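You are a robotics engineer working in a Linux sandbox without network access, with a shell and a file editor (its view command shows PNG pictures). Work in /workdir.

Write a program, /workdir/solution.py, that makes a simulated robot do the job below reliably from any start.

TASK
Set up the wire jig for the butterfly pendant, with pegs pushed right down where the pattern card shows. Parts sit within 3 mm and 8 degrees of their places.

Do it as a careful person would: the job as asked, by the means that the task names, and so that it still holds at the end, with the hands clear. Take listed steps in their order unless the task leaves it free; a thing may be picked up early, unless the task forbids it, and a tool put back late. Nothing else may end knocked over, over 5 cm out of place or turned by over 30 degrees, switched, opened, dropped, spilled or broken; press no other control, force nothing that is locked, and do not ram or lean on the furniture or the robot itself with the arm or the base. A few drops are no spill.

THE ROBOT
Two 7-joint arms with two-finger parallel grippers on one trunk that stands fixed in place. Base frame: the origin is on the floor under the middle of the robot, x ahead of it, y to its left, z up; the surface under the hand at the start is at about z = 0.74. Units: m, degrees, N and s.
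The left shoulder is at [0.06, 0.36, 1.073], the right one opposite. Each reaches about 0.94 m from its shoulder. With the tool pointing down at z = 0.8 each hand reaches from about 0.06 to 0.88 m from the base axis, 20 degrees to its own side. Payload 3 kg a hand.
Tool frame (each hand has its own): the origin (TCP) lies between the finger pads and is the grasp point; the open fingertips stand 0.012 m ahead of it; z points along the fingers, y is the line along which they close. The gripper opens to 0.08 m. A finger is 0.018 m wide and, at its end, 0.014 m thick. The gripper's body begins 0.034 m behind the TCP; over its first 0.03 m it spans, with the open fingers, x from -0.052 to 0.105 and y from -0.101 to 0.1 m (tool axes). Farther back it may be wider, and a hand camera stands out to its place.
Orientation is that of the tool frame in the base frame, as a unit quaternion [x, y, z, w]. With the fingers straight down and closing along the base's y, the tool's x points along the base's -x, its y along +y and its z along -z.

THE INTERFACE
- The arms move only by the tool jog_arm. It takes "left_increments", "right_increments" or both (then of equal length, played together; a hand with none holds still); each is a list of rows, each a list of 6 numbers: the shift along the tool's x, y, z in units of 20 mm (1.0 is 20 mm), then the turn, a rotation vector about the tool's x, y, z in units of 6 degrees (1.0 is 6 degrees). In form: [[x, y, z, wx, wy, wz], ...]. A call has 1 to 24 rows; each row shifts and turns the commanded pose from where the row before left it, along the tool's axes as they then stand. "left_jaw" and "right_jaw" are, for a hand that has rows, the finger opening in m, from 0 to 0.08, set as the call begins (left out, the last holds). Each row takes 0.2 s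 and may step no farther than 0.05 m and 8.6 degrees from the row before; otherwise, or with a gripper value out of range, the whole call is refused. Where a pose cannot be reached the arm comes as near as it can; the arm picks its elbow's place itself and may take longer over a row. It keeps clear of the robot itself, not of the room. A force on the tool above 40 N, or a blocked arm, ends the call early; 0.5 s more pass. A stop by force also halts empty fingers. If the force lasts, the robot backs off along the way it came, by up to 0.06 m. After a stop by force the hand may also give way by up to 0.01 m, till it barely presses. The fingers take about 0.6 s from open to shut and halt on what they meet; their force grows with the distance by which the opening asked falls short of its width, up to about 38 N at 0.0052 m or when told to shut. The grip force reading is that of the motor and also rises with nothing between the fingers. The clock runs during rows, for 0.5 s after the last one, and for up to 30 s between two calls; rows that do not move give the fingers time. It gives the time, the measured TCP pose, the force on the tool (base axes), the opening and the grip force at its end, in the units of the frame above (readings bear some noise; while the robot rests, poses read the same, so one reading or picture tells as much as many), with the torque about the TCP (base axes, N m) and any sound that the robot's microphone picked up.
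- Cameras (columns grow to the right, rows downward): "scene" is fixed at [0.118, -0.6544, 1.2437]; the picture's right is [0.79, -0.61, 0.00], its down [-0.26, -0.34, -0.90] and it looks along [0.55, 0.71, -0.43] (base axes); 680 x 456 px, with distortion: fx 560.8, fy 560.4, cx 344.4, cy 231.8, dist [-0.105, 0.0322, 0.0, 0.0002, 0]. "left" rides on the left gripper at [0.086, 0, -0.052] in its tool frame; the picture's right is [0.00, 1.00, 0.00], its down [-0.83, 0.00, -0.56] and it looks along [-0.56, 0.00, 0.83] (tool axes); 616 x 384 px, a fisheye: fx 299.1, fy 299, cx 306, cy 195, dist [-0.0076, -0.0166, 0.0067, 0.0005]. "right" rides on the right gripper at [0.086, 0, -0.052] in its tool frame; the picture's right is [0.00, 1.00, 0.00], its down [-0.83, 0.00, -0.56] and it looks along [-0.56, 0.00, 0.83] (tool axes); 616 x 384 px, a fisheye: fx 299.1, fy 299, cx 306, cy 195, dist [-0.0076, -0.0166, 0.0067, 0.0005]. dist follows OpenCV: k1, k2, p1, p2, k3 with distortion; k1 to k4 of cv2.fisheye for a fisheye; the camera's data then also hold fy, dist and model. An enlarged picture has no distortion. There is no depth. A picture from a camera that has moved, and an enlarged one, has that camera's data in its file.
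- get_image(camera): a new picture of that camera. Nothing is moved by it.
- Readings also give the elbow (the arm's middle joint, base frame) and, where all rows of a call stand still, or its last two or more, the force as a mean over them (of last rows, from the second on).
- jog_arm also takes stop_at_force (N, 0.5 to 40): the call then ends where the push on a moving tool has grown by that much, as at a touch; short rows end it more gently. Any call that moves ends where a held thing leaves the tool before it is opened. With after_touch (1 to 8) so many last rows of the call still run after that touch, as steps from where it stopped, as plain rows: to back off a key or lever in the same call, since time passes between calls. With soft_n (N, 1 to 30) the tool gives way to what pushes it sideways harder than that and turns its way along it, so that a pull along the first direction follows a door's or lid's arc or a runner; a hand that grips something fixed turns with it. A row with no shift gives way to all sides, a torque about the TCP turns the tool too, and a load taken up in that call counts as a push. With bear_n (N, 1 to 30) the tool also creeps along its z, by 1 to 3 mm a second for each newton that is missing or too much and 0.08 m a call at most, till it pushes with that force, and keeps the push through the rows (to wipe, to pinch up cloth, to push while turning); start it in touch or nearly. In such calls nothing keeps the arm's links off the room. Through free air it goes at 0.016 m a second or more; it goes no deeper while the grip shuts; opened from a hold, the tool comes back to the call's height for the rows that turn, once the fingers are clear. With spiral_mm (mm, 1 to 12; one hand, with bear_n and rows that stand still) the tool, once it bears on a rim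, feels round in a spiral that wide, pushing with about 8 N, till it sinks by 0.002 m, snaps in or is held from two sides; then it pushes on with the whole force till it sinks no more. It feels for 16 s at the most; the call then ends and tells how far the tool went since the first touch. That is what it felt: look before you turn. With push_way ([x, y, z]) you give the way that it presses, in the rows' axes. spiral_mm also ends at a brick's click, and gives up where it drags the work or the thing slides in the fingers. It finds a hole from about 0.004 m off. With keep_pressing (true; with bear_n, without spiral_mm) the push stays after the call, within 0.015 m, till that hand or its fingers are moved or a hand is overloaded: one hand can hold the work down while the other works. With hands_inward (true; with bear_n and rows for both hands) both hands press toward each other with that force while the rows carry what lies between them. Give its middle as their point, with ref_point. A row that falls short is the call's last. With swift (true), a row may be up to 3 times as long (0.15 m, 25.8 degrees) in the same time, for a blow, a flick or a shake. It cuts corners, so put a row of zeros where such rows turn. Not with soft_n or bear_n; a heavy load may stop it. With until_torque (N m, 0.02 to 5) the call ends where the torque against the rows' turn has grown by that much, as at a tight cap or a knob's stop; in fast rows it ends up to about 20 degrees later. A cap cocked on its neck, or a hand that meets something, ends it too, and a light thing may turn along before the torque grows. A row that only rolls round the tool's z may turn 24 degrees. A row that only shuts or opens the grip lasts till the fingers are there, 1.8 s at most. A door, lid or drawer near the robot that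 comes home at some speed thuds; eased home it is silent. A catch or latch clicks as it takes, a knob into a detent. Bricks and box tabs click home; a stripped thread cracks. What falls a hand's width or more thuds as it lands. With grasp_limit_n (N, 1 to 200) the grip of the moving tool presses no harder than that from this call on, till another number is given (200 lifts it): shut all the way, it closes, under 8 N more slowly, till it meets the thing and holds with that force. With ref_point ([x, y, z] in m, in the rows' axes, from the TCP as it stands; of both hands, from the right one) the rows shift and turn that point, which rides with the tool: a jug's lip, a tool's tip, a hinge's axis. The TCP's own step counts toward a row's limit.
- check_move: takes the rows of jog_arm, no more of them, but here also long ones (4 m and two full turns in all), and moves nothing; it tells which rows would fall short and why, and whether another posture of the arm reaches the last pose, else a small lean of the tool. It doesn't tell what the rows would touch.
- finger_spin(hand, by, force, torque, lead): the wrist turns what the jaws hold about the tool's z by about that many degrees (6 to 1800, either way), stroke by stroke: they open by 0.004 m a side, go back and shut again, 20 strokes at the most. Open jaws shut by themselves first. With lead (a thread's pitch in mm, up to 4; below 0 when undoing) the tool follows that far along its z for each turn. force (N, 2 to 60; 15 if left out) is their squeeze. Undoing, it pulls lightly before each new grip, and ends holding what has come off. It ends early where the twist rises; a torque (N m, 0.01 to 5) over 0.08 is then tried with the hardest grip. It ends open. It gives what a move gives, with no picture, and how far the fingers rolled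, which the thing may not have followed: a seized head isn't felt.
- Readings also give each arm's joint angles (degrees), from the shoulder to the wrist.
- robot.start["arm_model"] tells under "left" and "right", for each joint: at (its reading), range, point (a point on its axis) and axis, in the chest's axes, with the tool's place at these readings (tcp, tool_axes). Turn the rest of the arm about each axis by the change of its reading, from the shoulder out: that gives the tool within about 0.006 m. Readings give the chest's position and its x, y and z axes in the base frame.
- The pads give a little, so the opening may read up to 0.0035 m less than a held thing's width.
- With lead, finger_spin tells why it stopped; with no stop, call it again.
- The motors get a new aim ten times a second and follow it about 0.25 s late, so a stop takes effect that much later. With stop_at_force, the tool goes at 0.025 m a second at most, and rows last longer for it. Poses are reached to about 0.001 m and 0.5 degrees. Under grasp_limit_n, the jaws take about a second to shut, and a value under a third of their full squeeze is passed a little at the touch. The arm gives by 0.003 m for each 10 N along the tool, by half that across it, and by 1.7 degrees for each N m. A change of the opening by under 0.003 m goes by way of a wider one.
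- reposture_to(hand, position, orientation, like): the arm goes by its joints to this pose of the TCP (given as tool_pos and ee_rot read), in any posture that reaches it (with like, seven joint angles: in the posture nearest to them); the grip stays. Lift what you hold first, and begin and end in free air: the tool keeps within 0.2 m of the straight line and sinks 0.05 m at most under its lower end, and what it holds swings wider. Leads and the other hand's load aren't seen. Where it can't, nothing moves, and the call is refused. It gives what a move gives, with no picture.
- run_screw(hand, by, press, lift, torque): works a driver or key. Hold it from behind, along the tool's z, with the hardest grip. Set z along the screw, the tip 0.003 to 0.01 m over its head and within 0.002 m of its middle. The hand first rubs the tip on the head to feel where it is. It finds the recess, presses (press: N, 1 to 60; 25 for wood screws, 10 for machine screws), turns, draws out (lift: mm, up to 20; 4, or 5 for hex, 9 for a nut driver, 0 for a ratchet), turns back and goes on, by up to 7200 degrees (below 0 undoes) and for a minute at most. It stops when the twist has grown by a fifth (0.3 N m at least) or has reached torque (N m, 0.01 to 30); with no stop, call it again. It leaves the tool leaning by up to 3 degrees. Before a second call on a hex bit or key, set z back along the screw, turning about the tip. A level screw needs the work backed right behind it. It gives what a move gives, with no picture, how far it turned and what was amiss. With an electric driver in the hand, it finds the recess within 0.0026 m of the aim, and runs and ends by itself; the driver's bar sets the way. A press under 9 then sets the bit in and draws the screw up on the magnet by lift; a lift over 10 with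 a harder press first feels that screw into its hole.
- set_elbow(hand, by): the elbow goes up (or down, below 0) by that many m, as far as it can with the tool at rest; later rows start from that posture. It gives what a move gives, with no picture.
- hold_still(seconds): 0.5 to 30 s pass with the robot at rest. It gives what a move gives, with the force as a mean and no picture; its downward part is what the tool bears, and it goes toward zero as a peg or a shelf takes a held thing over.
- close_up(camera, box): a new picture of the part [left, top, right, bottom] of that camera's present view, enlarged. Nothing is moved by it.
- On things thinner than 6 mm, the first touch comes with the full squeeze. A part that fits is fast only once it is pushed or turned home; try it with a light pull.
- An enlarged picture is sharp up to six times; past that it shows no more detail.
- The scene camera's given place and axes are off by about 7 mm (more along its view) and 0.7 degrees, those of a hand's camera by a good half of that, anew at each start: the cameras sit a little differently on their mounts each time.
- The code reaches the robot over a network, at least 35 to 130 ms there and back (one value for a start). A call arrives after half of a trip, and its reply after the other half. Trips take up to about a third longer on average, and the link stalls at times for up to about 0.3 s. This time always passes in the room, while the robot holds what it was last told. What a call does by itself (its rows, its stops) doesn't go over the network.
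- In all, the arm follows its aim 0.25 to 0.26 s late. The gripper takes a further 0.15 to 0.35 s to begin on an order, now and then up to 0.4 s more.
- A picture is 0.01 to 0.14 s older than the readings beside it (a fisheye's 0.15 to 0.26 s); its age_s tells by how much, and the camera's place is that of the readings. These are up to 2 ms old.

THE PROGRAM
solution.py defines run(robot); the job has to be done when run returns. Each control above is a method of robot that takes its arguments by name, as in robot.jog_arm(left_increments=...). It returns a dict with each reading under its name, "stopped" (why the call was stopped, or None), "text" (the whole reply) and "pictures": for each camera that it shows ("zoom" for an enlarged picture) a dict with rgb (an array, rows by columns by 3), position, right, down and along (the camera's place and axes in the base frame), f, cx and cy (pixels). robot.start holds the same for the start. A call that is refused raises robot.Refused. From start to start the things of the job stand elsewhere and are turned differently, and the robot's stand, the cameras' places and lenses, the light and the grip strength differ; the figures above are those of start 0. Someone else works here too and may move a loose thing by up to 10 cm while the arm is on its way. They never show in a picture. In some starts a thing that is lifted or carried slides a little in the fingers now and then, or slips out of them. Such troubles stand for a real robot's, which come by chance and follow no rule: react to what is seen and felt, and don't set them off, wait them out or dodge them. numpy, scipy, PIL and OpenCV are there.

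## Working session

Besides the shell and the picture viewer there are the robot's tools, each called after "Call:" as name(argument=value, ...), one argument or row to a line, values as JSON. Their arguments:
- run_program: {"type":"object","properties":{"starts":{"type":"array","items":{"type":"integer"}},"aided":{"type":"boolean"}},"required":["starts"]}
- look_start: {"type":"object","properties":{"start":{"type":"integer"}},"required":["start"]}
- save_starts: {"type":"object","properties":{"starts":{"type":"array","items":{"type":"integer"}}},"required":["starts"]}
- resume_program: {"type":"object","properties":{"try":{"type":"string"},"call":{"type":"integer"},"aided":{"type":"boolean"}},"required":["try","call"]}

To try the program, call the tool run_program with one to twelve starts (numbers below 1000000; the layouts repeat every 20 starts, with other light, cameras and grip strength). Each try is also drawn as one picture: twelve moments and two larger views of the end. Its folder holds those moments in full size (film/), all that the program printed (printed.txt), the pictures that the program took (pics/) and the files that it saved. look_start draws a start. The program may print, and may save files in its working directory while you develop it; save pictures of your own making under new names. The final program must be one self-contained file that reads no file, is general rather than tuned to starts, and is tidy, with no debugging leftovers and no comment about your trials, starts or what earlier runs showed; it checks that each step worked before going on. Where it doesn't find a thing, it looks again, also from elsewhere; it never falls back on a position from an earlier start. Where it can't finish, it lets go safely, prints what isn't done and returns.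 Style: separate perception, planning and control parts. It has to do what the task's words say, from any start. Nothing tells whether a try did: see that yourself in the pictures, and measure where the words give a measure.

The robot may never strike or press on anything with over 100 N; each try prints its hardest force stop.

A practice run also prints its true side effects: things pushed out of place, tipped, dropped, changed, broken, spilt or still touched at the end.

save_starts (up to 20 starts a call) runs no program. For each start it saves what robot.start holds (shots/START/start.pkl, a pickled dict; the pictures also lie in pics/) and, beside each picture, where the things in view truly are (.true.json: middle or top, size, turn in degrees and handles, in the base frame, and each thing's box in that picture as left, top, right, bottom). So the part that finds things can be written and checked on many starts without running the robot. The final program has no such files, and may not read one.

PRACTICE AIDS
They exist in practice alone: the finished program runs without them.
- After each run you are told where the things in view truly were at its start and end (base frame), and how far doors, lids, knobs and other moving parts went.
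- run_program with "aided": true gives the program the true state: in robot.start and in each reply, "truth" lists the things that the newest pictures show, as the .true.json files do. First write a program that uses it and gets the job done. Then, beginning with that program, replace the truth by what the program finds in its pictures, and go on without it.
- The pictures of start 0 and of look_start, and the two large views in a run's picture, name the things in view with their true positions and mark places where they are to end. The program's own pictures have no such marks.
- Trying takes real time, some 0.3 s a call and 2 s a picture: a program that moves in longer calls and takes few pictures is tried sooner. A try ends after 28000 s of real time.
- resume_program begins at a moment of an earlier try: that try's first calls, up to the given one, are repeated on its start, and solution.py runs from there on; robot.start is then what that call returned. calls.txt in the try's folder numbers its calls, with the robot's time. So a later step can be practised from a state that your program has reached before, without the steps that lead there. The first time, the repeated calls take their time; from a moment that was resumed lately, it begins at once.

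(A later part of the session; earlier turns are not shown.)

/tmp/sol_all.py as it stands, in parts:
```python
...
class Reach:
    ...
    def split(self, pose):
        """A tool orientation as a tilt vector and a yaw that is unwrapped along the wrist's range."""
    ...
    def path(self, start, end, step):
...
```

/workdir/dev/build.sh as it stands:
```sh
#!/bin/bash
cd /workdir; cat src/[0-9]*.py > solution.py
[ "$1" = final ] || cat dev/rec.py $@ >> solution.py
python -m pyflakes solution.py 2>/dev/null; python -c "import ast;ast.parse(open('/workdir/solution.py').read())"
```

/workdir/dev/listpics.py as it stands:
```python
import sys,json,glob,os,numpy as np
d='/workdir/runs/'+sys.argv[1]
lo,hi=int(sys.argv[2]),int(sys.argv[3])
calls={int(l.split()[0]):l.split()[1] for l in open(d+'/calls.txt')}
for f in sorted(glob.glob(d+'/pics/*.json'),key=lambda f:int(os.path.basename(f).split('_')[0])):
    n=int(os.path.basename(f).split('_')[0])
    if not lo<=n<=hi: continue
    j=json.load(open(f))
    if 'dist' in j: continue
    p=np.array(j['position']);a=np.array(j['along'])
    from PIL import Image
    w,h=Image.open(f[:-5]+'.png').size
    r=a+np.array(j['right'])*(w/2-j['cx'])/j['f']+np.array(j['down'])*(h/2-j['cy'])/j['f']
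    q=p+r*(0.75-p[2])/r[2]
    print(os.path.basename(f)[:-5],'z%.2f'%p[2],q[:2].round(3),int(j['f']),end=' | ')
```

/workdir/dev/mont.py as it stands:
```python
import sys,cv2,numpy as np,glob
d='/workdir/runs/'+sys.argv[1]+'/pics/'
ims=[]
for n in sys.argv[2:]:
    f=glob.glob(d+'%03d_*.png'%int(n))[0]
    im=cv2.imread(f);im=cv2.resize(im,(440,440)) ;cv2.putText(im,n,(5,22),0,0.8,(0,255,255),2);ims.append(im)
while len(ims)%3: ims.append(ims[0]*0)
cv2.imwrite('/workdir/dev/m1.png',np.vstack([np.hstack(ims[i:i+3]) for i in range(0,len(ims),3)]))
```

```bash
cd /workdir; cp solution.py dev/solution_v30.py; cp -r src dev/src_v30; python dev/listpics.py 030_start4136 48 999 | tr '|' '\n' | paste - - -; ls runs/030_start4136/pics | grep -E "left.png|right.png" | tr '\n' ' '
```

```text
050_zoom z1.02 [1.177 0.344] 759 	 056_zoom z0.94 [0.741 0.48 ] 415 	 058_zoom z0.86 [0.714 0.478] 826 
 067_zoom z0.86 [0.632 0.153] 536 	 068_zoom z0.86 [0.682 0.139] 1061 	 077_zoom z0.88 [0.635 0.152] 908 
 080_zoom z0.94 [0.632 0.272] 411 	 082_zoom z0.86 [0.605 0.272] 838 	 091_zoom z0.87 [0.658 0.081] 540 
 092_zoom z0.87 [0.71  0.052] 1047 	 101_zoom z0.87 [0.663 0.084] 890 	 105_zoom z0.94 [ 0.809 -0.266] 425 
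 107_zoom z0.86 [ 0.78  -0.268] 822 	 132_zoom z1.02 [1.168 0.337] 769 	 136_zoom z0.98 [0.645 0.076] 413 
 139_zoom z0.95 [0.747 0.319] 421 	 141_zoom z0.87 [0.728 0.326] 829 	 149_zoom z0.87 [0.597 0.105] 553 
 150_zoom z0.87 [0.646 0.075] 1078 	 159_zoom z0.88 [0.601 0.101] 911 	 162_zoom z0.94 [ 0.762 -0.077] 421 
 165_zoom z0.87 [ 0.736 -0.081] 828 	 172_zoom z0.87 [0.64  0.057] 545 	 173_zoom z0.87 [0.692 0.088] 1063 
 182_zoom z0.88 [0.643 0.059] 911 	 184_zoom z0.95 [ 0.729 -0.097] 413 	 187_zoom z0.87 [ 0.738 -0.135] 843 
 194_zoom z0.87 [0.6  0.05] 542 	 195_zoom z0.87 [0.652 0.08 ] 1061 	 197_zoom z0.89 [0.682 0.095] 1061 
 206_zoom z0.88 [0.601 0.052] 952 	 210_zoom z0.93 [0.784 0.215] 415 	 212_zoom z0.83 [0.787 0.252] 834 
 227_zoom z0.91 [ 0.456 -0.024] 422 	 230_zoom z0.93 [0.487 0.004] 416 	 232_zoom z0.84 [ 0.462 -0.023] 726 
 251_zoom z0.84 [0.588 0.148] 513 	 252_zoom z0.84 [0.686 0.119] 1074 	 260_zoom z0.86 [0.595 0.142] 861 
 266_zoom z0.93 [ 0.751 -0.014] 416 	 269_zoom z0.83 [ 0.78  -0.038] 801 	 284_zoom z0.91 [ 0.46  -0.027] 411 
 286_zoom z0.93 [ 0.804 -0.15 ] 418 	 290_zoom z0.85 [ 0.838 -0.179] 883 	 308_zoom z0.84 [0.537 0.09 ] 514 
 309_zoom z0.84 [0.64  0.029] 1060 	 317_zoom z0.85 [0.548 0.083] 858 	 322_zoom z0.93 [ 0.71  -0.217] 420 
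 324_zoom z0.84 [ 0.674 -0.221] 820 	 339_zoom z0.91 [ 0.514 -0.098] 422 	 341_zoom z0.93 [ 0.548 -0.078] 417 
 343_zoom z0.85 [ 0.513 -0.095] 769 	 371_zoom z1.02 [1.189 0.348] 763 	 374_zoom z0.98 [0.641 0.072] 416 
 377_zoom z0.93 [0.837 0.353] 423 	 382_zoom z0.93 [ 0.725 -0.274] 411 	 384_zoom z0.85 [ 0.683 -0.278] 794 
 401_zoom z0.84 [0.615 0.078] 522 	 402_zoom z0.84 [0.709 0.022] 1067 	 410_zoom z0.85 [0.623 0.072] 861 
 413_zoom z0.93 [0.837 0.352] 420 	 423_zoom z0.94 [0.808 0.334] 408 	 425_zoom z0.93 [0.805 0.348] 432 
 428_zoom z0.83 [0.834 0.364] 837 	 443_zoom z0.92 [0.461 0.199] 425 	 447_zoom z0.92 [0.498 0.184] 415 
 449_zoom z0.85 [0.463 0.197] 774 	 468_zoom z0.84 [0.578 0.072] 511 	 469_zoom z0.84 [0.682 0.041] 1050 
 471_zoom z0.86 [0.741 0.025] 1050 	 479_zoom z0.87 [0.58  0.067] 877 	 484_zoom z0.92 [0.494 0.004] 408 
 487_zoom z0.85 [ 0.466 -0.024] 907 	 505_zoom z0.84 [0.559 0.134] 526 	 506_zoom z0.84 [0.633 0.214] 1060 
 514_zoom z0.85 [0.565 0.141] 848 	 516_zoom z0.93 [ 0.553 -0.084] 420 	 520_zoom z0.85 [ 0.521 -0.1  ] 780 
 536_zoom z0.84 [0.626 0.11 ] 515 	 537_zoom z0.84 [0.628 0.004] 1067 	 544_zoom z0.85 [0.631 0.102] 865 
 546_zoom z0.99 [0.641 0.074] 418 	 	
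000_left.png 000_right.png 005_left.png 007_left.png 010_left.png 012_left.png 016_right.png 018_right.png 021_right.png 023_right.png 049_right.png 111_left.png 113_left.png 116_left.png 118_left.png 122_right.png 124_right.png 126_right.png 129_right.png 131_right.png 352_left.png 354_left.png 356_left.png 358_left.png 361_right.png 363_right.png 365_right.png 367_right.png 370_right.png 
```

View /workdir/runs/030_start4136/film.png

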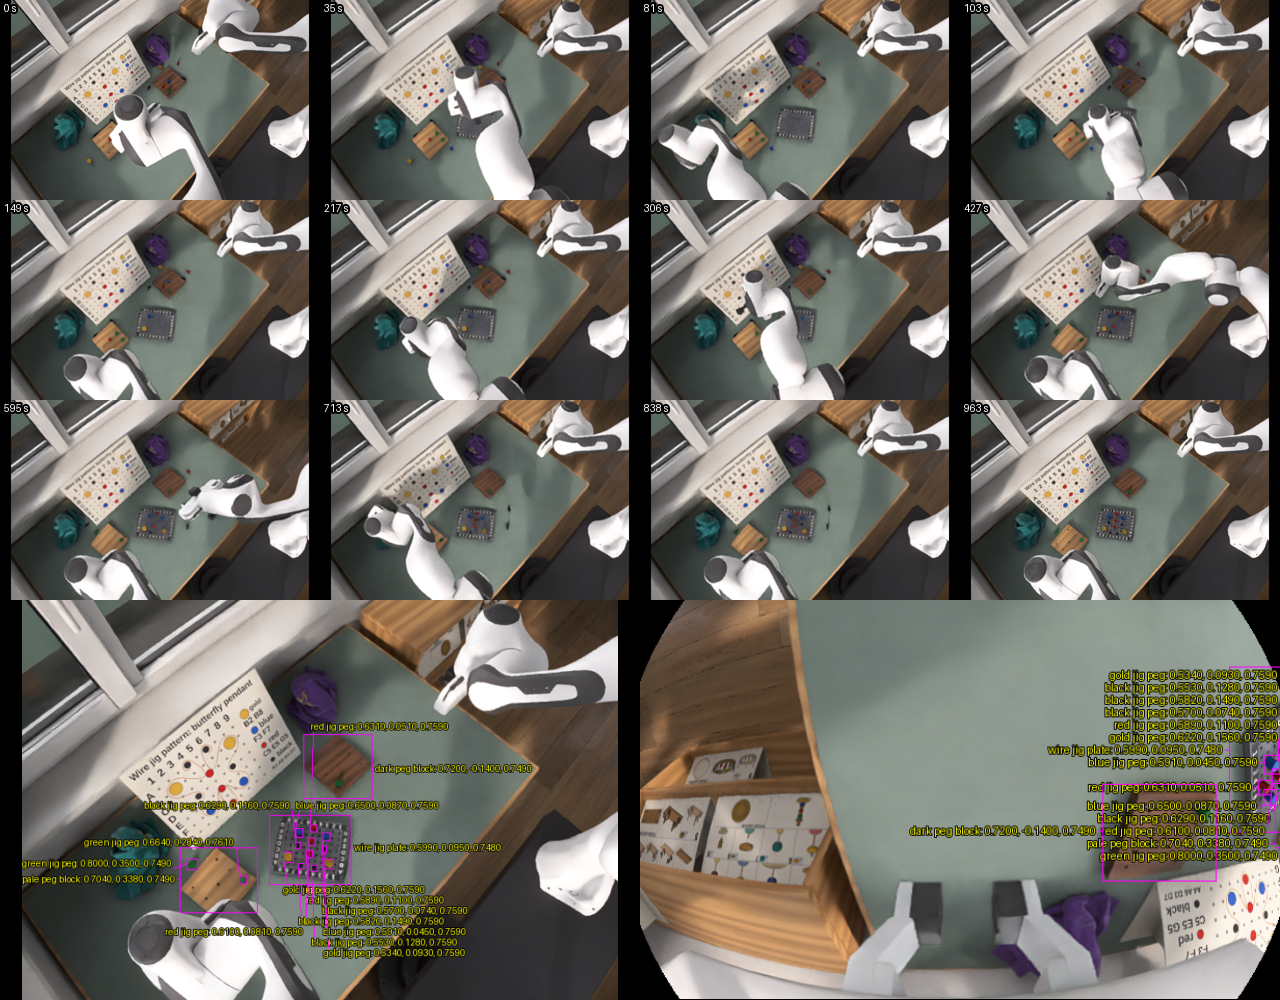

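```bash
cd /workdir && python dev/mont.py 030_start4136 139 210 212 227 352 356 377 413 423 425 428 443; grep -n "" runs/030_start4136/calls.txt | sed -n '185,215p' | cut -d: -f2 | paste - - -; cat runs/030_start4136/pics/212_zoom.json; echo; sed -n '1090,1175p;1265,1352p;1412,1500p' solution.py
```

```text
185 326.3 s jog_arm	186 327.1 s jog_arm	187 329.3 s jog_arm
188 330.4 s jog_arm	189 332.4 s jog_arm	190 336.3 s jog_arm
191 340.3 s jog_arm	192 340.4 s close_up	193 343.0 s jog_arm
194 343.1 s close_up	195 348.9 s jog_arm	196 349.0 s close_up
197 350.7 s jog_arm	198 352.5 s jog_arm	199 353.4 s jog_arm
200 354.6 s jog_arm	201 356.6 s jog_arm	202 362.1 s jog_arm
203 366.3 s jog_arm	204 370.6 s jog_arm	205 372.2 s jog_arm
206 373.8 s jog_arm	207 374.7 s jog_arm	208 375.9 s jog_arm
209 377.1 s jog_arm	210 378.4 s jog_arm	211 383.2 s jog_arm
212 387.9 s jog_arm	213 388.0 s close_up	214 388.2 s close_up
215 389.9 s jog_arm		
{"position": [0.7014, 0.2837, 0.8349], "right": [0.3241, 0.946, 0.0003], "down": [0.6776, -0.2323, 0.6979], "along": [0.6602, -0.2259, -0.7162], "f": 834.1, "cx": 322.9, "cy": 266.4, "age_s": 0.211}
# The hand without its fingers as boxes (low corner, high corner) in the tool frame.
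HAND_BOXES = [((-0.022, -0.102, -0.110), (0.022, 0.102, -0.034)), ((-0.033, -0.100, -0.110), (0.033, 0.100, -0.060)),
              ((-0.053, -0.020, -0.090), (0.000, 0.020, -0.045)), ((0.000, -0.022, -0.095), (0.116, 0.022, -0.046)),
              ((-0.060, -0.060, -0.300), (0.060, 0.060, -0.100))]


def hand_boxes(opening):
    boxes = list(HAND_BOXES)
    for half_width, thickness, back, front in ((0.009, 0.014, -0.006, FINGERTIP), (0.0105, 0.020, -0.018, -0.006),
                                               (0.0105, 0.028, -0.034, -0.018)):
        for inner in (opening / 2, -opening / 2 - thickness):
            boxes.append(((-half_width, inner, back), (half_width, inner + thickness, front)))
    return np.array(boxes)


def gap_to_boxes(points, boxes):
    """Least distance from any point to any box, up to 0.03 m; negative inside."""
    points, (low, high) = np.ascontiguousarray(points.T), boxes.transpose(1, 2, 0)[..., None]
    points = points.compress(np.all((points > low.min(axis=1) - 0.03) & (points < high.max(axis=1) + 0.03), axis=0), 1)
    beyond = np.array([np.maximum(a - along, along - b) for a, b, along in zip(low, high, points)])
    return np.min(np.linalg.norm(np.maximum(beyond, 0), axis=0) + np.minimum(beyond.max(axis=0), 0), initial=0.03)


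def height_over_table(pose, boxes):
    return pose.p[2] - TABLE_Z + (boxes * pose.R[2]).min(axis=1).sum(axis=1).min()


def slab_points(slab):
    half = slab.size * [0.5, 0.5, 0.0]
    rim = box_points(-half, half, 0.003)
    rim = rim[np.any(np.abs(rim[:, :2]) > half[:2] - 1e-6, axis=1)]
    return slab.frame.to_world(np.vstack([rim, rim - 0.009 * UP, box_points(-half, half, 0.012)]))


def card_points(card):
    """Points on the card's face and on the sides of its stand."""
    face = box_points([*CARD_EDGES[0], 0], [*CARD_EDGES[1], 0], 0.007)
    edges = card.to_world(face[np.isin(face[:, 0], CARD_EDGES[:, 0])])
    walls = np.vstack([edges - depth * UP for depth in np.arange(0.012, TALL, 0.012)])
    return np.vstack([card.to_world(face), walls[walls[:, 2] > TABLE_Z]])


class Obstacles:
    """Points on everything that a hand must keep off, in groups with a least and an easy distance."""

    def __init__(self, scene, apart_from=None, cloth_give=0.0):
        self.pegs = scene.seated_pegs() + [track.peg for track in scene.tracks
                                           if track is not apart_from and track.confidence > 0.7]
        heights = scene.heights * np.where(scene.heights < TALL, 1 - cloth_give, 1)
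        tops = level_grid(CLUTTER_STEP, TABLE_Z) + heights[..., None] * UP
        cliff = heights - ndimage.minimum_filter(heights, 3)
        clutter = [tops[(heights > 0) & (heights < TALL)]]
        clutter += [tops[cliff > depth] - depth * UP for depth in np.arange(0.015, TALL, 0.015)]
        slabs = [slab_points(slab) for slab in scene.slabs]
        pegs = [np.zeros((0, 3))] + [part for peg in self.pegs for part in peg.parts()]
        self.groups = [(np.vstack(slabs), 0.0008, 0.004), (np.vstack(pegs), 0.001, 0.008),
                       (card_points(scene.card), 0.002, 0.016), (np.vstack(clutter), 0.0, 0.014)]

    def distances(self, pose, opening):
        """For each group, how far the hand is from it, up to 0.03 m."""
        boxes = hand_boxes(opening)
        return np.array([gap_to_boxes(pose.to_local(points), boxes) for points, _, _ in self.groups])

    def margin(self, pose, opening):
        """How much room the hand has to spare at its tightest."""
        return np.min(self.distances(pose, opening) - [least for _, least, _ in self.groups])

    def tightness(self, pose, opening, leeway=0.0):
        """Zero with room to spare, infinite where the hand would touch something."""
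        least, easy = np.array([group[1:] for group in self.groups]).T
        distances = self.distances(pose, opening)
        if np.any(distances < least - leeway):
            return np.inf
        return 3 * np.sum(np.maximum((easy - distances) / (easy - least), 0) ** 2)

    def footprint(self, height=np.inf):
        """A search tree, in the table's plane, of all points up to a height."""
        points = np.vstack([group[0] for group in self.groups])
        return cKDTree(points[points[:, 2] < TABLE_Z + height, :2])

    def free_spot(self, side):
        """A point on the bare table before one arm, with room all round it and as near the other arm as may be."""
        spots = box_points((0.46, -0.06, TABLE_Z), (0.58, 0.36, TABLE_Z), 0.02) * [1, side, 1]
        room = self.footprint().query(spots[:, :2])[0]
        return spots[np.argmax(np.minimum(room, 0.08) - 0.05 * np.linalg.norm(spots[:, :2] - [0.52, 0.0], axis=1))]

class Grasp:
    """A tool pose on a peg, the jaw's opening on the way in, and the width that it closes on."""
    pose: Pose
    opening: float
    width: float


@dataclass
class Plan:
    """Which hand picks a peg up and how; which hand sets it where, or none if it is only moved."""
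    picker: str
    grasp: Grasp
    placer: str = None
    cell: tuple = None
    lean: float = 0.0


@dataclass
class Shove:
    """A tool pose with a fingertip behind a peg, the jaw's opening, and the stroke that pushes the peg."""
    pose: Pose
    opening: float
    stroke: np.ndarray


def pinch(point, turn, depth, aside=0.0):
    """Tool pose with a point so far behind the fingertips and so far off the pads' middle line."""
    return Pose(point - turn @ [aside, 0.0, FINGERTIP - depth], turn)


def head_pinch(peg, turn):
    """Tool pose that holds a head from its top end and stays clear of the shoulder's plane."""
    sine, _, cosine = np.abs(peg.axis @ turn)
    half_hold = (HEAD_LENGTH - 0.004 - FINGER_HALF_WIDTH * sine) / 2
    return pinch(peg.at(half_hold - HEAD_LENGTH), turn, half_hold / cosine)


def head_grasps(peg, lean):
    for yaw in range(0, 360, 15):
        yield 0.0, Grasp(head_pinch(peg, tool_turn(yaw, lean)), 2 * peg.radius + 0.009, 2 * peg.radius)


def pin_grasps(peg):
    """Grasps that leave the head free for the other hand."""
    if peg.lying:
        for turn, roll, opening in itertools.product((0, 180), (0, -7, 7), (0.016, 0.011)):
            axes = tool_turn(heading(peg.axis) + turn, 0, roll)
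            room = peg.radius - 0.0015 - (opening / 2 + FINGER_THICKNESS) * np.sin(np.radians(abs(roll)))
            pose = pinch(peg.at(FINGER_HALF_WIDTH + 0.002), axes, min(room, 0.006))
            yield abs(roll) / 6 + 0.5 * (opening < 0.016), Grasp(pose, opening, 2 * PIN_RADIUS)
    else:
        for yaw in range(0, 360, 15):
            yield 0.0, Grasp(pinch(peg.at(0.0085), tool_turn(yaw, 18), 0.0042), 0.014, 2 * PIN_RADIUS)


def squeeze(surface, pose):
    """(cost, centred pose, width) of closing the pads on a thing given by points on its surface."""
    local = pose.to_local(surface)
    local = local[(np.abs(local[:, 0]) < FINGER_HALF_WIDTH + 0.001) & (local[:, 2] < FINGERTIP + 0.001)]
    if len(local) < 2:
        return np.inf, pose, 0.0
    low, high = local[:, 1].min(), local[:, 1].max()
    contacts = np.array([local[np.abs(local[:, 1] - face) < 0.0004].mean(axis=0) for face in (low, high)])
    skew = angle_between(contacts[1] - contacts[0], np.array([0.0, 1.0, 0.0]))
    inset = min(FINGER_HALF_WIDTH - np.abs(contacts[:, 0]).max(), FINGERTIP - contacts[:, 2].max())
    cost = (skew / 20) ** 2 + (max(0.005 - inset, 0) / 0.0025) ** 2 if skew < 30 and inset > 0.0018 else np.inf
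    return cost, pose.shifted(pose.R[:, 1] * (low + high) / 2), high - low


def shifting_grasps(peg):
    """Any grasps that will do for moving a peg out of a tight or distant place."""
    if not peg.lying:
        upright = Peg(peg.colour, peg.middle - HEAD_LENGTH / 2 * UP, -UP)
        for lean in (0, 10, 20, 27):
            yield from ((lean / 20, grasp) for _, grasp in head_grasps(upright, lean))
        return
    surface = peg.surface()
    for turn, lean in itertools.product(range(0, 360, 10), (0, 10, -10, 18, -20, -30)):
        axes = tool_turn(heading(peg.axis) + turn, lean)
        sine, cosine = np.sin(np.radians(lean)), np.cos(np.radians(lean))
        for aside in np.arange(-0.008, 0.0081, 0.002):
            depth = min((peg.radius - 0.0015 - FINGER_HALF_WIDTH * abs(sine) + aside * sine) / cosine, 0.007)
            cost, pose, width = squeeze(surface, pinch(peg.middle, axes, depth, aside))
            yield cost + abs(lean) / 30, Grasp(pose, width + 0.009, width)
            yield cost + abs(lean) / 30 + 0.6, Grasp(pose, width + 0.005, width)


def shove_at(peg, veer, distance, yaw, lean, roll, finger, aside, height):
    offer = Pose([0.55, 0.0, 0.87 + 0.0025 * max(tilt - 55, 0)] - turn @ held.shoulder, turn)
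    return offer, head_pinch(held.carried_by(offer), rot("x", side * tilt) @ tool_turn(90 * side))


def best_grasp(reach, obstacles, grasps, leeway):
    """(total cost, grasp) that is best among (cost, grasp) pairs."""
    options = [(cost + reach.strain(grasp.pose) + reach.awkwardness(grasp.pose), grasp) for cost, grasp in grasps]
    return cheapest(options, lambda grasp: obstacles.tightness(grasp.pose, grasp.opening, leeway))


def plan_insertion(reach, obstacles, held, hole, leeway):
    """(cost, grasp as it is when the held peg is seated)."""
    if any(np.linalg.norm((np.vstack(peg.parts()) - hole)[:, :2], axis=1).min() < held.radius + 0.003
           for peg in obstacles.pegs):
        return np.inf, None
    width = 2 * held.radius
    grasps = [(0.0, Grasp(insertion_pose(held, hole, yaw), width + RELEASE_PLAY, width)) for yaw in range(0, 360, 15)]
    return best_grasp(reach, obstacles, grasps, leeway)


def plan_set_down(reach, obstacles, pose, held):
    """Tool pose at a free spot in which the held peg, or else the fingertips, just reach the table."""
    spot = obstacles.free_spot(reach.side)
    lean = np.degrees(np.arctan2(held.axis[0], held.axis[2]) if held.axis[2] > 0.85 else np.arcsin(-pose.R[2, 0]))
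    turn = tool_turn(reach.bearing(spot), np.clip(lean, -30, 20))
    depths = np.vstack([*held.parts(), hand_boxes(0.0)[len(HAND_BOXES)]]) @ -turn[2]
    return Pose(spot + max(depths.max(), FINGERTIP) * UP, turn)


def next_peg(scene):
    """The peg to turn to next: first any that are in the way or might fall over."""
    def urgency(track):
        manner = ("on its pin", "seated", "lying", "on its head").index(track.stance[0])
        return (scene.attempts(track.peg), track.confidence < 0.7, not scene.plate.covers(track.peg.middle), manner,
                -track.peg.middle[1])

    wanted = [track for track in scene.tracks
              if scene.open_cells(track.colour) and scene.attempts(track.peg) < MOST_ATTEMPTS]
    return min(wanted, key=urgency, default=None)


class Planner:
    """Chooses hands, grasps and holes for one peg among the obstacles."""

    def __init__(self, scene, reaches, track):
        self.scene, self.reaches, self.peg = scene, reaches, track.peg
        self.obstacles = Obstacles(scene, track)
        self.leeway = 0.001 * max(scene.attempts(track.peg) - 1, 0)

    def _best(self, hand, grasps):
        """The best of these grasps, with a dislike for any that has been tried already."""
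        grasps = [(cost + 3 * sum(grasp.pose.is_near(pose, 0.005, 0.3) for pose in self.scene.grasps_tried), grasp)
                  for cost, grasp in grasps]
        return best_grasp(self.reaches[hand], self.obstacles, grasps, self.leeway)

    def _best_cell(self, hand, lean):
        """(cost, cell); each hand favours the holes that are far from the other one."""
        upright = Peg(self.peg.colour, np.zeros(3), -UP)
        held = upright.carried_by(head_pinch(upright, tool_turn(0, lean)).inverse())
        scene, reach = self.scene, self.reaches[hand]
        options = [(0.5 + 5 * SIDE[hand] * (scene.plate.frame.p[1] - scene.hole(cell)[1]), cell)
                   for cell in scene.open_cells(self.peg.colour)]
        return cheapest(options, lambda cell: plan_insertion(reach, self.obstacles, held, scene.hole(cell), 0.0)[0])

    def _ways(self):
        """(cost, plan) pairs; a peg that is only moved has yet to be set afterwards."""
        shifting = [option for option in shifting_grasps(self.peg) if option[0] < np.inf]
        for hand in self.reaches:
            if self.peg.upright:
                picks = [(hand, lean, *self._best(hand, head_grasps(self.peg, lean))) for lean in (0, 8, 15, 20, 24)]
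            else:
                pick = self._best(hand, pin_grasps(self.peg))
                picks = [(OTHER[hand], lean, *pick) for lean in (15, 20, 24)]
            easiest_setting = 10.0
            for placer, lean, pick_cost, grasp in picks:
                cell_cost, cell = self._best_cell(placer, lean)
                setting = cell_cost + (lean / 20) ** 2
                easiest_setting = min(easiest_setting, setting)
                yield pick_cost + setting, Plan(hand, grasp, placer, cell, lean)
            pick_cost, grasp = self._best(hand, shifting)
            yield pick_cost + (7.4 if self.peg.upright else 2.8) + easiest_setting, Plan(hand, grasp)

    def plan(self):
        return cheapest(self._ways(), lambda plan: 2 * max(0.0, -SIDE[plan.picker] * self.peg.shoulder[1]))[1]


# ----------------------------------------------------------------------------
# Control: one arm with its gripper and camera
# ----------------------------------------------------------------------------
```

View /workdir/dev/m1.png

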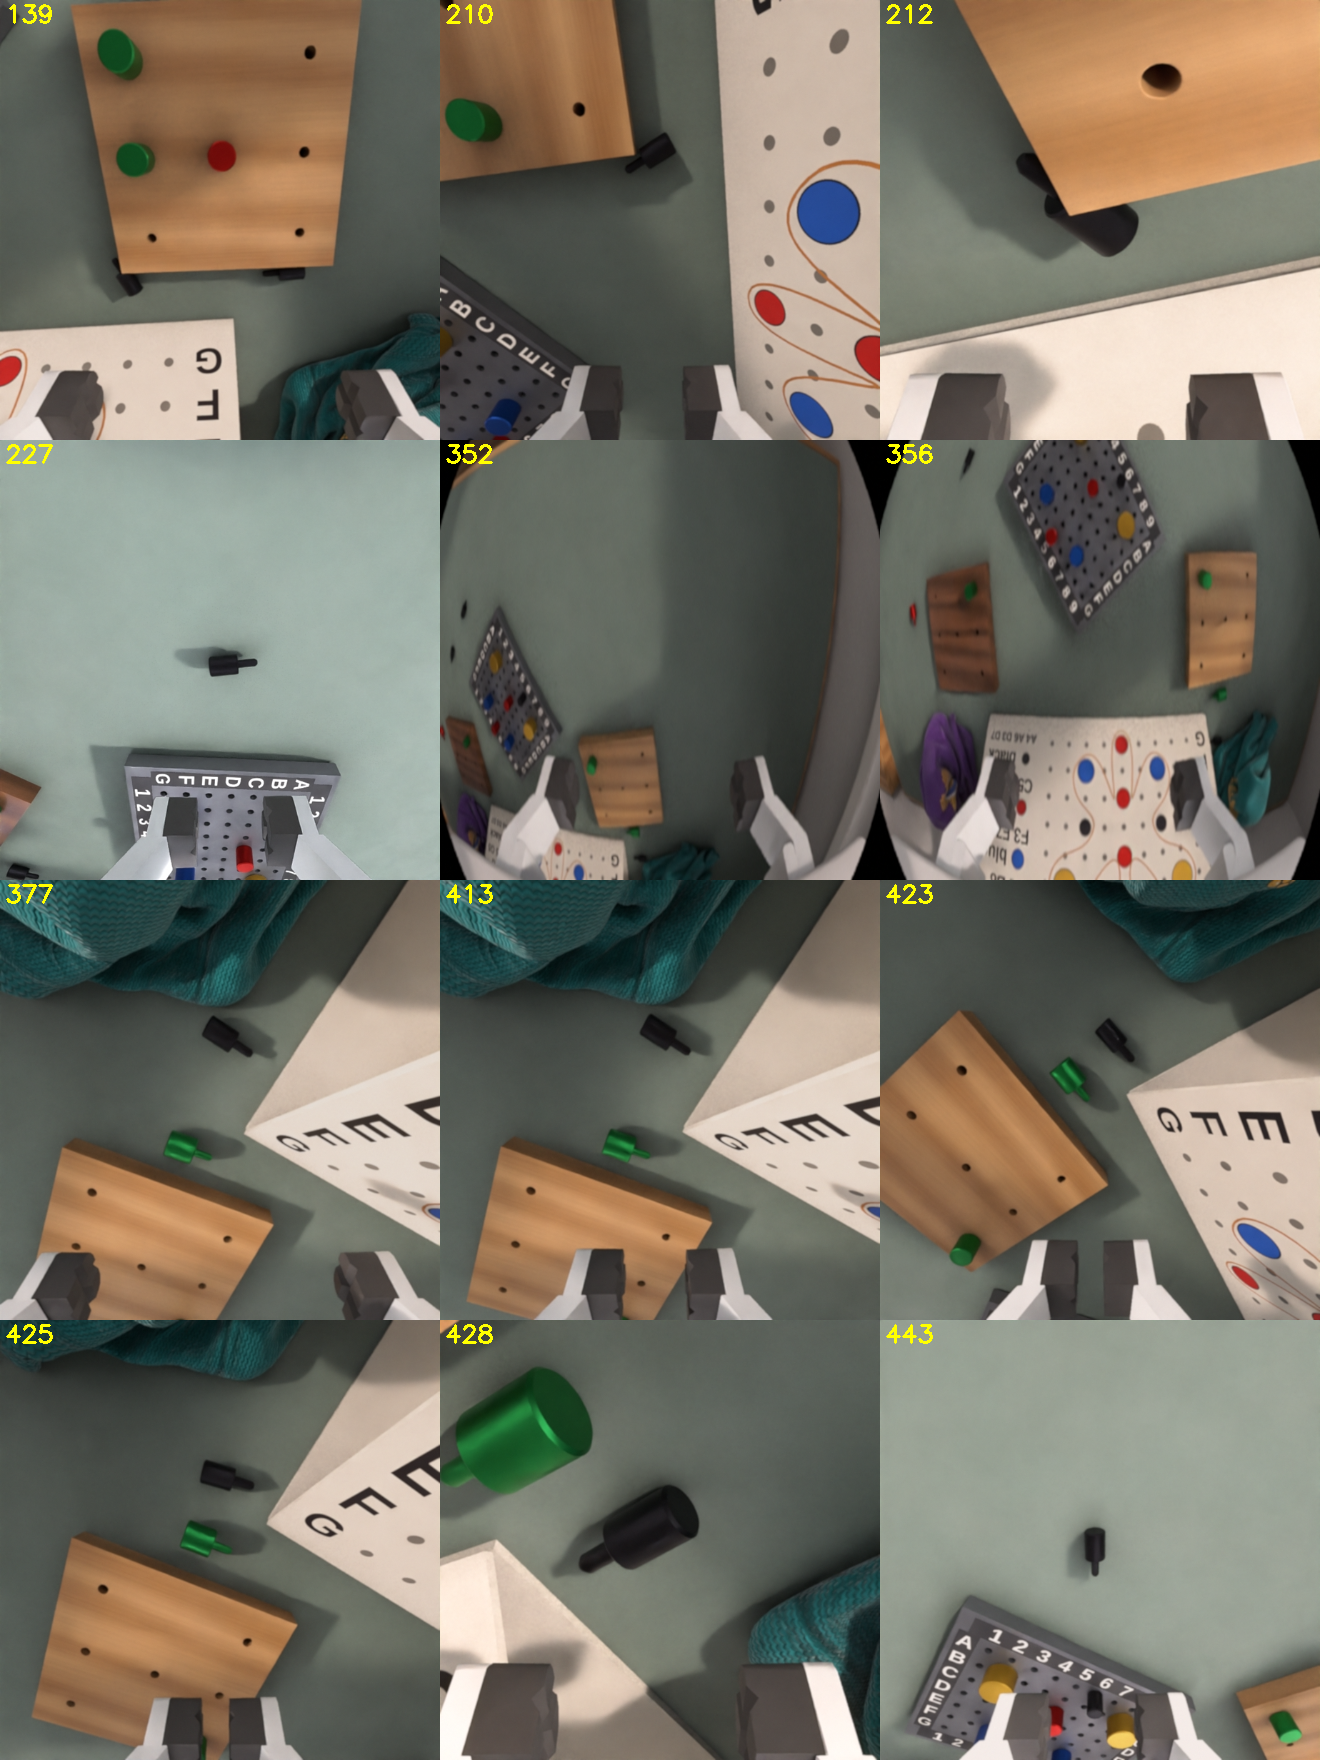

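```bash
cd /workdir && python - <<'E'
import glob,os
for run in ('030_start4136',):
    C=[l.split() for l in open(f'runs/{run}/calls.txt')]
    C=[c for c in C if c[3] in('close_up','get_image')]
    P=sorted([os.path.basename(f) for f in glob.glob(f'runs/{run}/pics/*.png') if '000_' not in f])
    print(len(C),len(P))
    print([(p[:3],c[0],c[1]) for p,c in zip(P,C) if 200<=int(p[:3])<=290])
E
sed -n '172,192p' runs/030_start4136/calls.txt | paste - - -; ls runs/030_start4136/film; python - <<'E'
import cv2,glob,numpy as np
F=sorted(glob.glob('/workdir/runs/030_start4136/film/*'))
ims=[cv2.resize(cv2.imread(f)[170:400,80:400],None,fx=2,fy=2,interpolation=cv2.INTER_CUBIC) for f in F[6:8]]
cv2.imwrite('/workdir/dev/m1.png',np.hstack(ims))
E
```

```text
117 117
[('206', '173', '297.3'), ('210', '176', '306.6'), ('212', '178', '312.2'), ('227', '192', '340.4'), ('230', '194', '343.1'), ('232', '196', '349.0'), ('251', '213', '388.0'), ('252', '214', '388.2'), ('260', '222', '399.3'), ('266', '227', '411.9'), ('269', '230', '419.8'), ('284', '244', '442.8'), ('286', '246', '448.0'), ('290', '249', '456.1')]
172 297.2 s jog_arm	173 297.3 s close_up	174 301.4 s jog_arm
175 306.5 s jog_arm	176 306.6 s close_up	177 312.1 s jog_arm
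178 312.2 s close_up	179 314.1 s jog_arm	180 315.7 s jog_arm
181 316.6 s jog_arm	182 317.8 s jog_arm	183 319.8 s jog_arm
184 323.9 s jog_arm	185 326.3 s jog_arm	186 327.1 s jog_arm
187 329.3 s jog_arm	188 330.4 s jog_arm	189 332.4 s jog_arm
190 336.3 s jog_arm	191 340.3 s jog_arm	192 340.4 s close_up
00_0s.png
01_35s.png
02_81s.png
03_103s.png
04_149s.png
05_217s.png
06_306s.png
07_427s.png
08_595s.png
09_713s.png
10_838s.png
11_963s.png
```

View /workdir/dev/m1.png

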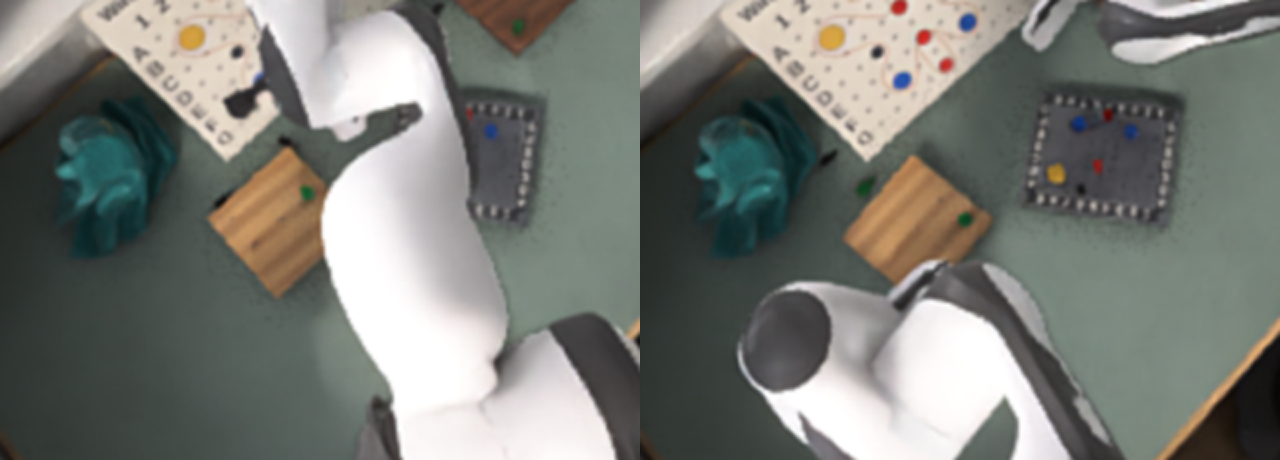

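```bash
cd /workdir && cat > solution.py <<'E'
import numpy as np
def run(robot):
    s=robot.start
    print({k:s[k] for k in s if k.startswith('left_')}, s.get('stopped'), s['text'][-300:])
    for cam in ('scene','left'):
        r=robot.get_image(camera=cam)
        for t in r['truth']:
            if t['centre'][1]>0.2 and t['centre'][0]>0.6 and 'shirt' not in t['name']: print(cam,t['name'],t['centre'],t.get('turn'),t.get('tilt'))
E
```

```text
(no output)
```

Call:
resume_program(
  try="030_start4136",
  call=183,
  aided=true,
)

```text
start 4136: the program ran to its end; ended at 320 s after 2 calls; force stops 0; side effects: jig black is still touched; picture: runs/031_start4136/film.png
truly, at the start (base frame, m): wire jig plate middle [0.599, 0.095, 0.748], turned 36.0 degrees; blue jig peg middle [0.593, 0.276, 0.755], turned -40.0 degrees; gold jig peg middle [0.702, 0.475, 0.755], turned 16.0 degrees; red jig peg middle [0.708, 0.325, 0.761], turned 89.0 degrees; black jig peg middle [0.789, 0.364, 0.746], turned -179.0 degrees; black jig peg middle [0.785, 0.249, 0.746], turned 112.0 degrees; black jig peg middle [0.681, -0.222, 0.746], turned -69.0 degrees; red jig peg middle [0.72, -0.092, 0.761], turned 90.0 degrees; blue jig peg middle [0.72, -0.14, 0.761], turned 90.0 degrees; red jig peg middle [0.766, -0.269, 0.755], turned -93.0 degrees; black jig peg middle [0.782, -0.032, 0.746], turned 12.0 degrees; gold jig peg middle [0.823, -0.179, 0.752], turned 91.0 degrees; green jig peg middle [0.659, 0.278, 0.761], turned 89.0 degrees; green jig peg middle [0.707, 0.277, 0.761], turned 89.0 degrees; green jig peg middle [0.672, -0.092, 0.761], turned 90.0 degrees; dark peg block middle [0.72, -0.14, 0.749], turned -90.0 degrees
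truly, at the end (base frame, m): wire jig plate middle [0.599, 0.095, 0.748], turned 36.0 degrees; blue jig peg middle [0.65, 0.087, 0.759], turned -41.0 degrees; gold jig peg middle [0.622, 0.156, 0.759], turned -15.0 degrees; red jig peg middle [0.589, 0.11, 0.759], turned 60.0 degrees; black jig peg middle [0.87, 0.363, 0.746], turned 179.0 degrees; black jig peg middle [0.785, 0.252, 0.787], turned 70.0 degrees; black jig peg middle [0.681, -0.222, 0.746], turned -69.0 degrees; red jig peg middle [0.631, 0.051, 0.759], turned 88.0 degrees; blue jig peg middle [0.591, 0.045, 0.759], turned 109.0 degrees; red jig peg middle [0.691, -0.278, 0.748], turned -83.0 degrees; black jig peg middle [0.782, -0.032, 0.746], turned 12.0 degrees; gold jig peg middle [0.823, -0.179, 0.752], turned 91.0 degrees; green jig peg middle [0.8, 0.35, 0.749], turned 9.0 degrees; pale peg block middle [0.704, 0.338, 0.749], turned -82.0 degrees; green jig peg middle [0.664, 0.284, 0.761], turned 97.0 degrees; butterfly pattern card middle [0.924, 0.116, 0.873], turned -90.0 degrees
{'left_tool_pos': [0.7892, 0.2503, 0.7956], 'left_ee_rot': [0.164, 0.983, -0.012, 0.083], 'left_ft_force': [-0.5, 0.1, 0.1], 'left_mean force': [-0.13, -0.07, 0.25], 'left_torque': [0.0, 0.02, 0.01], 'left_grip_width': 0.0115, 'left_grasp_force': 35.6, 'left_joint angles': [11.4, 50.3, -3.5, 87.1, 7.4, 33.4, -15.5], 'left_elbow': [0.3499, 0.3043, 1.2128]} None : 0.0236
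right_grasp_force: 0.0
right_joint angles: [4.8, 2.8, -11.5, 133.3, 0.8, 44.1, -7.0]
right_elbow: [0.1566, -0.3677, 1.3861]
left joints allow a turn about the tool's z of: [220.0, -160.0]
chest position: [0.0001, 0.0001, 1.073]
chest axes: [[1.0, 0.0, 0.0], [0.0, 1.0, 0.0], [0.0, 0.0, 1.0]]
scene black jig peg [0.87, 0.363, 0.746] None 90
scene black jig peg [0.785, 0.252, 0.787] None 91
scene green jig peg [0.8, 0.35, 0.749] None 90
scene pale peg block [0.704, 0.338, 0.749] None 0
scene green jig peg [0.664, 0.284, 0.761] None 0
left black jig peg [0.87, 0.363, 0.746] None 90
left black jig peg [0.785, 0.252, 0.787] None 91
left green jig peg [0.8, 0.35, 0.749] None 90
left pale peg block [0.704, 0.338, 0.749] None 0
left green jig peg [0.664, 0.284, 0.761] None 0
```

```bash
cd /workdir && cat > solution.py <<'E'
import numpy as np
def run(robot):
    def show(tag,s):
        print(tag,{k[5:]:s[k] for k in s if k.startswith('left_') and k[5:8] not in('joi','elb')}, s.get('stopped'), [l for l in s['text'].split('\n') if 'sound' in l or 'hear' in l or 'thud' in l])
        for cam in ('left',):
            r=robot.get_image(camera=cam)
            print('   ',[(t['name'][:5],t['centre'],t.get('tilt')) for t in r['truth'] if t['centre'][1]>0.2 and t['centre'][0]>0.6 and 'shirt' not in t['name']])
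    show('start',robot.start)
    show('grip',robot.jog_arm(left_increments=[[0]*6],left_jaw=0.0))
    for k in range(4):
        show('lift',robot.jog_arm(left_increments=[[-0.087,0,-0.49,0,0,0]]))
E
```

```text
(no output)
```

Call:
resume_program(
  try="030_start4136",
  call=181,
  aided=true,
)

```text
start 4136: the program ran to its end; ended at 322 s after 11 calls; force stops 0; side effects: jig black is still touched; picture: runs/032_start4136/film.png
truly, at the start (base frame, m): wire jig plate middle [0.599, 0.095, 0.748], turned 36.0 degrees; blue jig peg middle [0.593, 0.276, 0.755], turned -40.0 degrees; gold jig peg middle [0.702, 0.475, 0.755], turned 16.0 degrees; red jig peg middle [0.708, 0.325, 0.761], turned 89.0 degrees; black jig peg middle [0.789, 0.364, 0.746], turned -179.0 degrees; black jig peg middle [0.785, 0.249, 0.746], turned 112.0 degrees; black jig peg middle [0.681, -0.222, 0.746], turned -69.0 degrees; red jig peg middle [0.72, -0.092, 0.761], turned 90.0 degrees; blue jig peg middle [0.72, -0.14, 0.761], turned 90.0 degrees; red jig peg middle [0.766, -0.269, 0.755], turned -93.0 degrees; black jig peg middle [0.782, -0.032, 0.746], turned 12.0 degrees; gold jig peg middle [0.823, -0.179, 0.752], turned 91.0 degrees; green jig peg middle [0.659, 0.278, 0.761], turned 89.0 degrees; green jig peg middle [0.707, 0.277, 0.761], turned 89.0 degrees; green jig peg middle [0.672, -0.092, 0.761], turned 90.0 degrees; dark peg block middle [0.72, -0.14, 0.749], turned -90.0 degrees
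truly, at the end (base frame, m): wire jig plate middle [0.599, 0.095, 0.748], turned 36.0 degrees; blue jig peg middle [0.65, 0.087, 0.759], turned -41.0 degrees; gold jig peg middle [0.622, 0.156, 0.759], turned -15.0 degrees; red jig peg middle [0.589, 0.11, 0.759], turned 60.0 degrees; black jig peg middle [0.789, 0.364, 0.746], turned -179.0 degrees; black jig peg middle [0.787, 0.252, 0.785], turned 71.0 degrees; black jig peg middle [0.681, -0.222, 0.746], turned -69.0 degrees; red jig peg middle [0.631, 0.051, 0.759], turned 88.0 degrees; blue jig peg middle [0.591, 0.045, 0.759], turned 109.0 degrees; red jig peg middle [0.691, -0.278, 0.748], turned -83.0 degrees; black jig peg middle [0.782, -0.032, 0.746], turned 12.0 degrees; gold jig peg middle [0.823, -0.179, 0.752], turned 91.0 degrees; green jig peg middle [0.712, 0.299, 0.761], turned -163.0 degrees; pale peg block middle [0.703, 0.346, 0.749], turned -78.0 degrees; butterfly pattern card middle [0.924, 0.116, 0.873], turned -90.0 degrees; teal beaded t-shirt middle [0.926, 0.451, 0.774], its own corners (two of the hem, then the upper outer ends) [[1.005, 0.459, 0.741], [0.934, 0.447, 0.741], [0.877, 0.549, 0.741], [0.98, 0.376, 0.741]], the middle of its top edge [0.839, 0.475, 0.748], 20% lying open
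start {'tool_pos': [0.7899, 0.2521, 0.7548], 'ee_rot': [0.164, 0.983, -0.012, 0.083], 'ft_force': [-0.5, 0.1, 0.2], 'torque': [-0.01, -0.01, 0.02], 'grip_width': 0.0305, 'grasp_force': 0.1} None []
    [('black', [0.789, 0.364, 0.746], 90), ('black', [0.785, 0.249, 0.746], 90), ('green', [0.707, 0.277, 0.761], 0), ('pale ', [0.708, 0.325, 0.749], 0), ('green', [0.659, 0.278, 0.761], 0)]
grip {'tool_pos': [0.7899, 0.2519, 0.7553], 'ee_rot': [0.164, 0.983, -0.012, 0.084], 'ft_force': [0.5, -1.0, 0.8], 'mean force': [0.1, -0.45, 0.6], 'torque': [0.01, 0.02, -0.01], 'grip_width': 0.0114, 'grasp_force': 35.0} None []
    [('black', [0.789, 0.364, 0.746], 90), ('black', [0.786, 0.253, 0.746], 91), ('green', [0.713, 0.299, 0.762], 4), ('pale ', [0.703, 0.345, 0.749], 0), ('green', [0.665, 0.289, 0.762], 6)]
lift {'tool_pos': [0.7895, 0.2506, 0.7642], 'ee_rot': [0.164, 0.983, -0.012, 0.082], 'ft_force': [-0.3, 0.1, -0.8], 'torque': [-0.03, 0.01, -0.02], 'grip_width': 0.0114, 'grasp_force': 35.3} None []
    [('black', [0.789, 0.364, 0.746], 90), ('black', [0.785, 0.252, 0.756], 91), ('green', [0.712, 0.299, 0.761], 0), ('green', [0.666, 0.29, 0.761], 0), ('pale ', [0.703, 0.346, 0.749], 0)]
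lift {'tool_pos': [0.7905, 0.2512, 0.7737], 'ee_rot': [0.164, 0.983, -0.012, 0.083], 'ft_force': [-0.3, 0.6, 0.2], 'torque': [-0.02, 0.02, -0.02], 'grip_width': 0.0114, 'grasp_force': 34.9} None []
    [('black', [0.789, 0.364, 0.746], 90), ('black', [0.786, 0.252, 0.765], 91), ('green', [0.712, 0.299, 0.761], 0), ('green', [0.666, 0.29, 0.761], 0), ('pale ', [0.703, 0.346, 0.749], 0)]
lift {'tool_pos': [0.7909, 0.2519, 0.7844], 'ee_rot': [0.164, 0.983, -0.012, 0.083], 'ft_force': [0.3, -0.4, -0.2], 'torque': [0.01, 0.02, -0.02], 'grip_width': 0.0114, 'grasp_force': 35.0} None []
    [('black', [0.789, 0.364, 0.746], 90), ('black', [0.787, 0.253, 0.776], 91), ('green', [0.712, 0.299, 0.761], 0), ('green', [0.666, 0.29, 0.761], 0), ('pale ', [0.703, 0.346, 0.749], 0)]
lift {'tool_pos': [0.7914, 0.2509, 0.7936], 'ee_rot': [0.164, 0.983, -0.012, 0.083], 'ft_force': [0.9, -0.2, 0.1], 'torque': [-0.02, -0.02, -0.01], 'grip_width': 0.0114, 'grasp_force': 35.0} None []
    [('black', [0.789, 0.364, 0.746], 90), ('black', [0.787, 0.252, 0.785], 91), ('green', [0.712, 0.299, 0.761], 0), ('green', [0.666, 0.29, 0.761], 0), ('pale ', [0.703, 0.346, 0.749], 0)]
```

```bash
cd /workdir && cat > solution.py <<'E'
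import numpy as np
def run(robot):
    def show(tag,s):
        print(tag,s['time'],{k[5:]:s[k] for k in s if k.startswith('left_') and k[5:8] not in('joi','elb','ee_','tor','mea')}, s.get('stopped'))
        r=robot.get_image(camera='left')
        print('   ',[(t['name'][:5],t['centre'],t.get('tilt'),t.get('yaw')) for t in r['truth'] if t['centre'][1]>0.2 and t['centre'][0]>0.6 and 'shirt' not in t['name']])
    show('start',robot.start)
    show('grip',robot.jog_arm(left_increments=[[0]*6],left_jaw=0.0,grasp_limit_n=5))
    show('grip',robot.jog_arm(left_increments=[[0]*6],left_jaw=0.0,grasp_limit_n=200))
    show('lift',robot.jog_arm(left_increments=[[-0.087,0,-0.49,0,0,0]]*4))
E
python - <<'E'
C=[l.split() for l in open('/workdir/runs/030_start4051/calls.txt')]
s=''.join({'jog_arm':'j','close_up':'C','get_image':'G','reposture_to':'R'}[c[3]] for c in C)
import re
for m in re.finditer('CC(j+)C',s):
    i=m.start();print(C[i][0],[round(float(C[k][1])-float(C[k-1][1]),1) for k in range(i+2,m.end()-1)])
E
```

```text
52 [1.3, 1.6, 1.2, 2.6, 1.6, 2.0]
70 [1.3, 1.6, 1.3, 0.8, 2.8, 1.7, 2.0]
92 [1.2, 1.7, 1.3, 0.8, 2.8, 1.3, 2.0]
112 [1.3, 1.6, 1.1, 2.6, 1.2, 2.0]
132 [1.3, 1.6, 1.1, 2.6, 1.3, 2.0]
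151 [1.2, 1.7, 1.2, 2.8, 1.2, 2.1]
171 [1.3, 1.6, 1.0, 2.9, 1.2, 2.2]
216 [1.2, 1.7, 1.0, 0.9, 2.8, 1.5, 2.0]
266 [1.2, 1.6, 1.3, 0.8, 2.8, 1.2, 2.0]
299 [1.4, 1.6, 1.2, 2.7, 1.2, 2.1]
331 [1.4, 1.6, 1.3, 0.8, 2.9, 1.2, 2.1]
```

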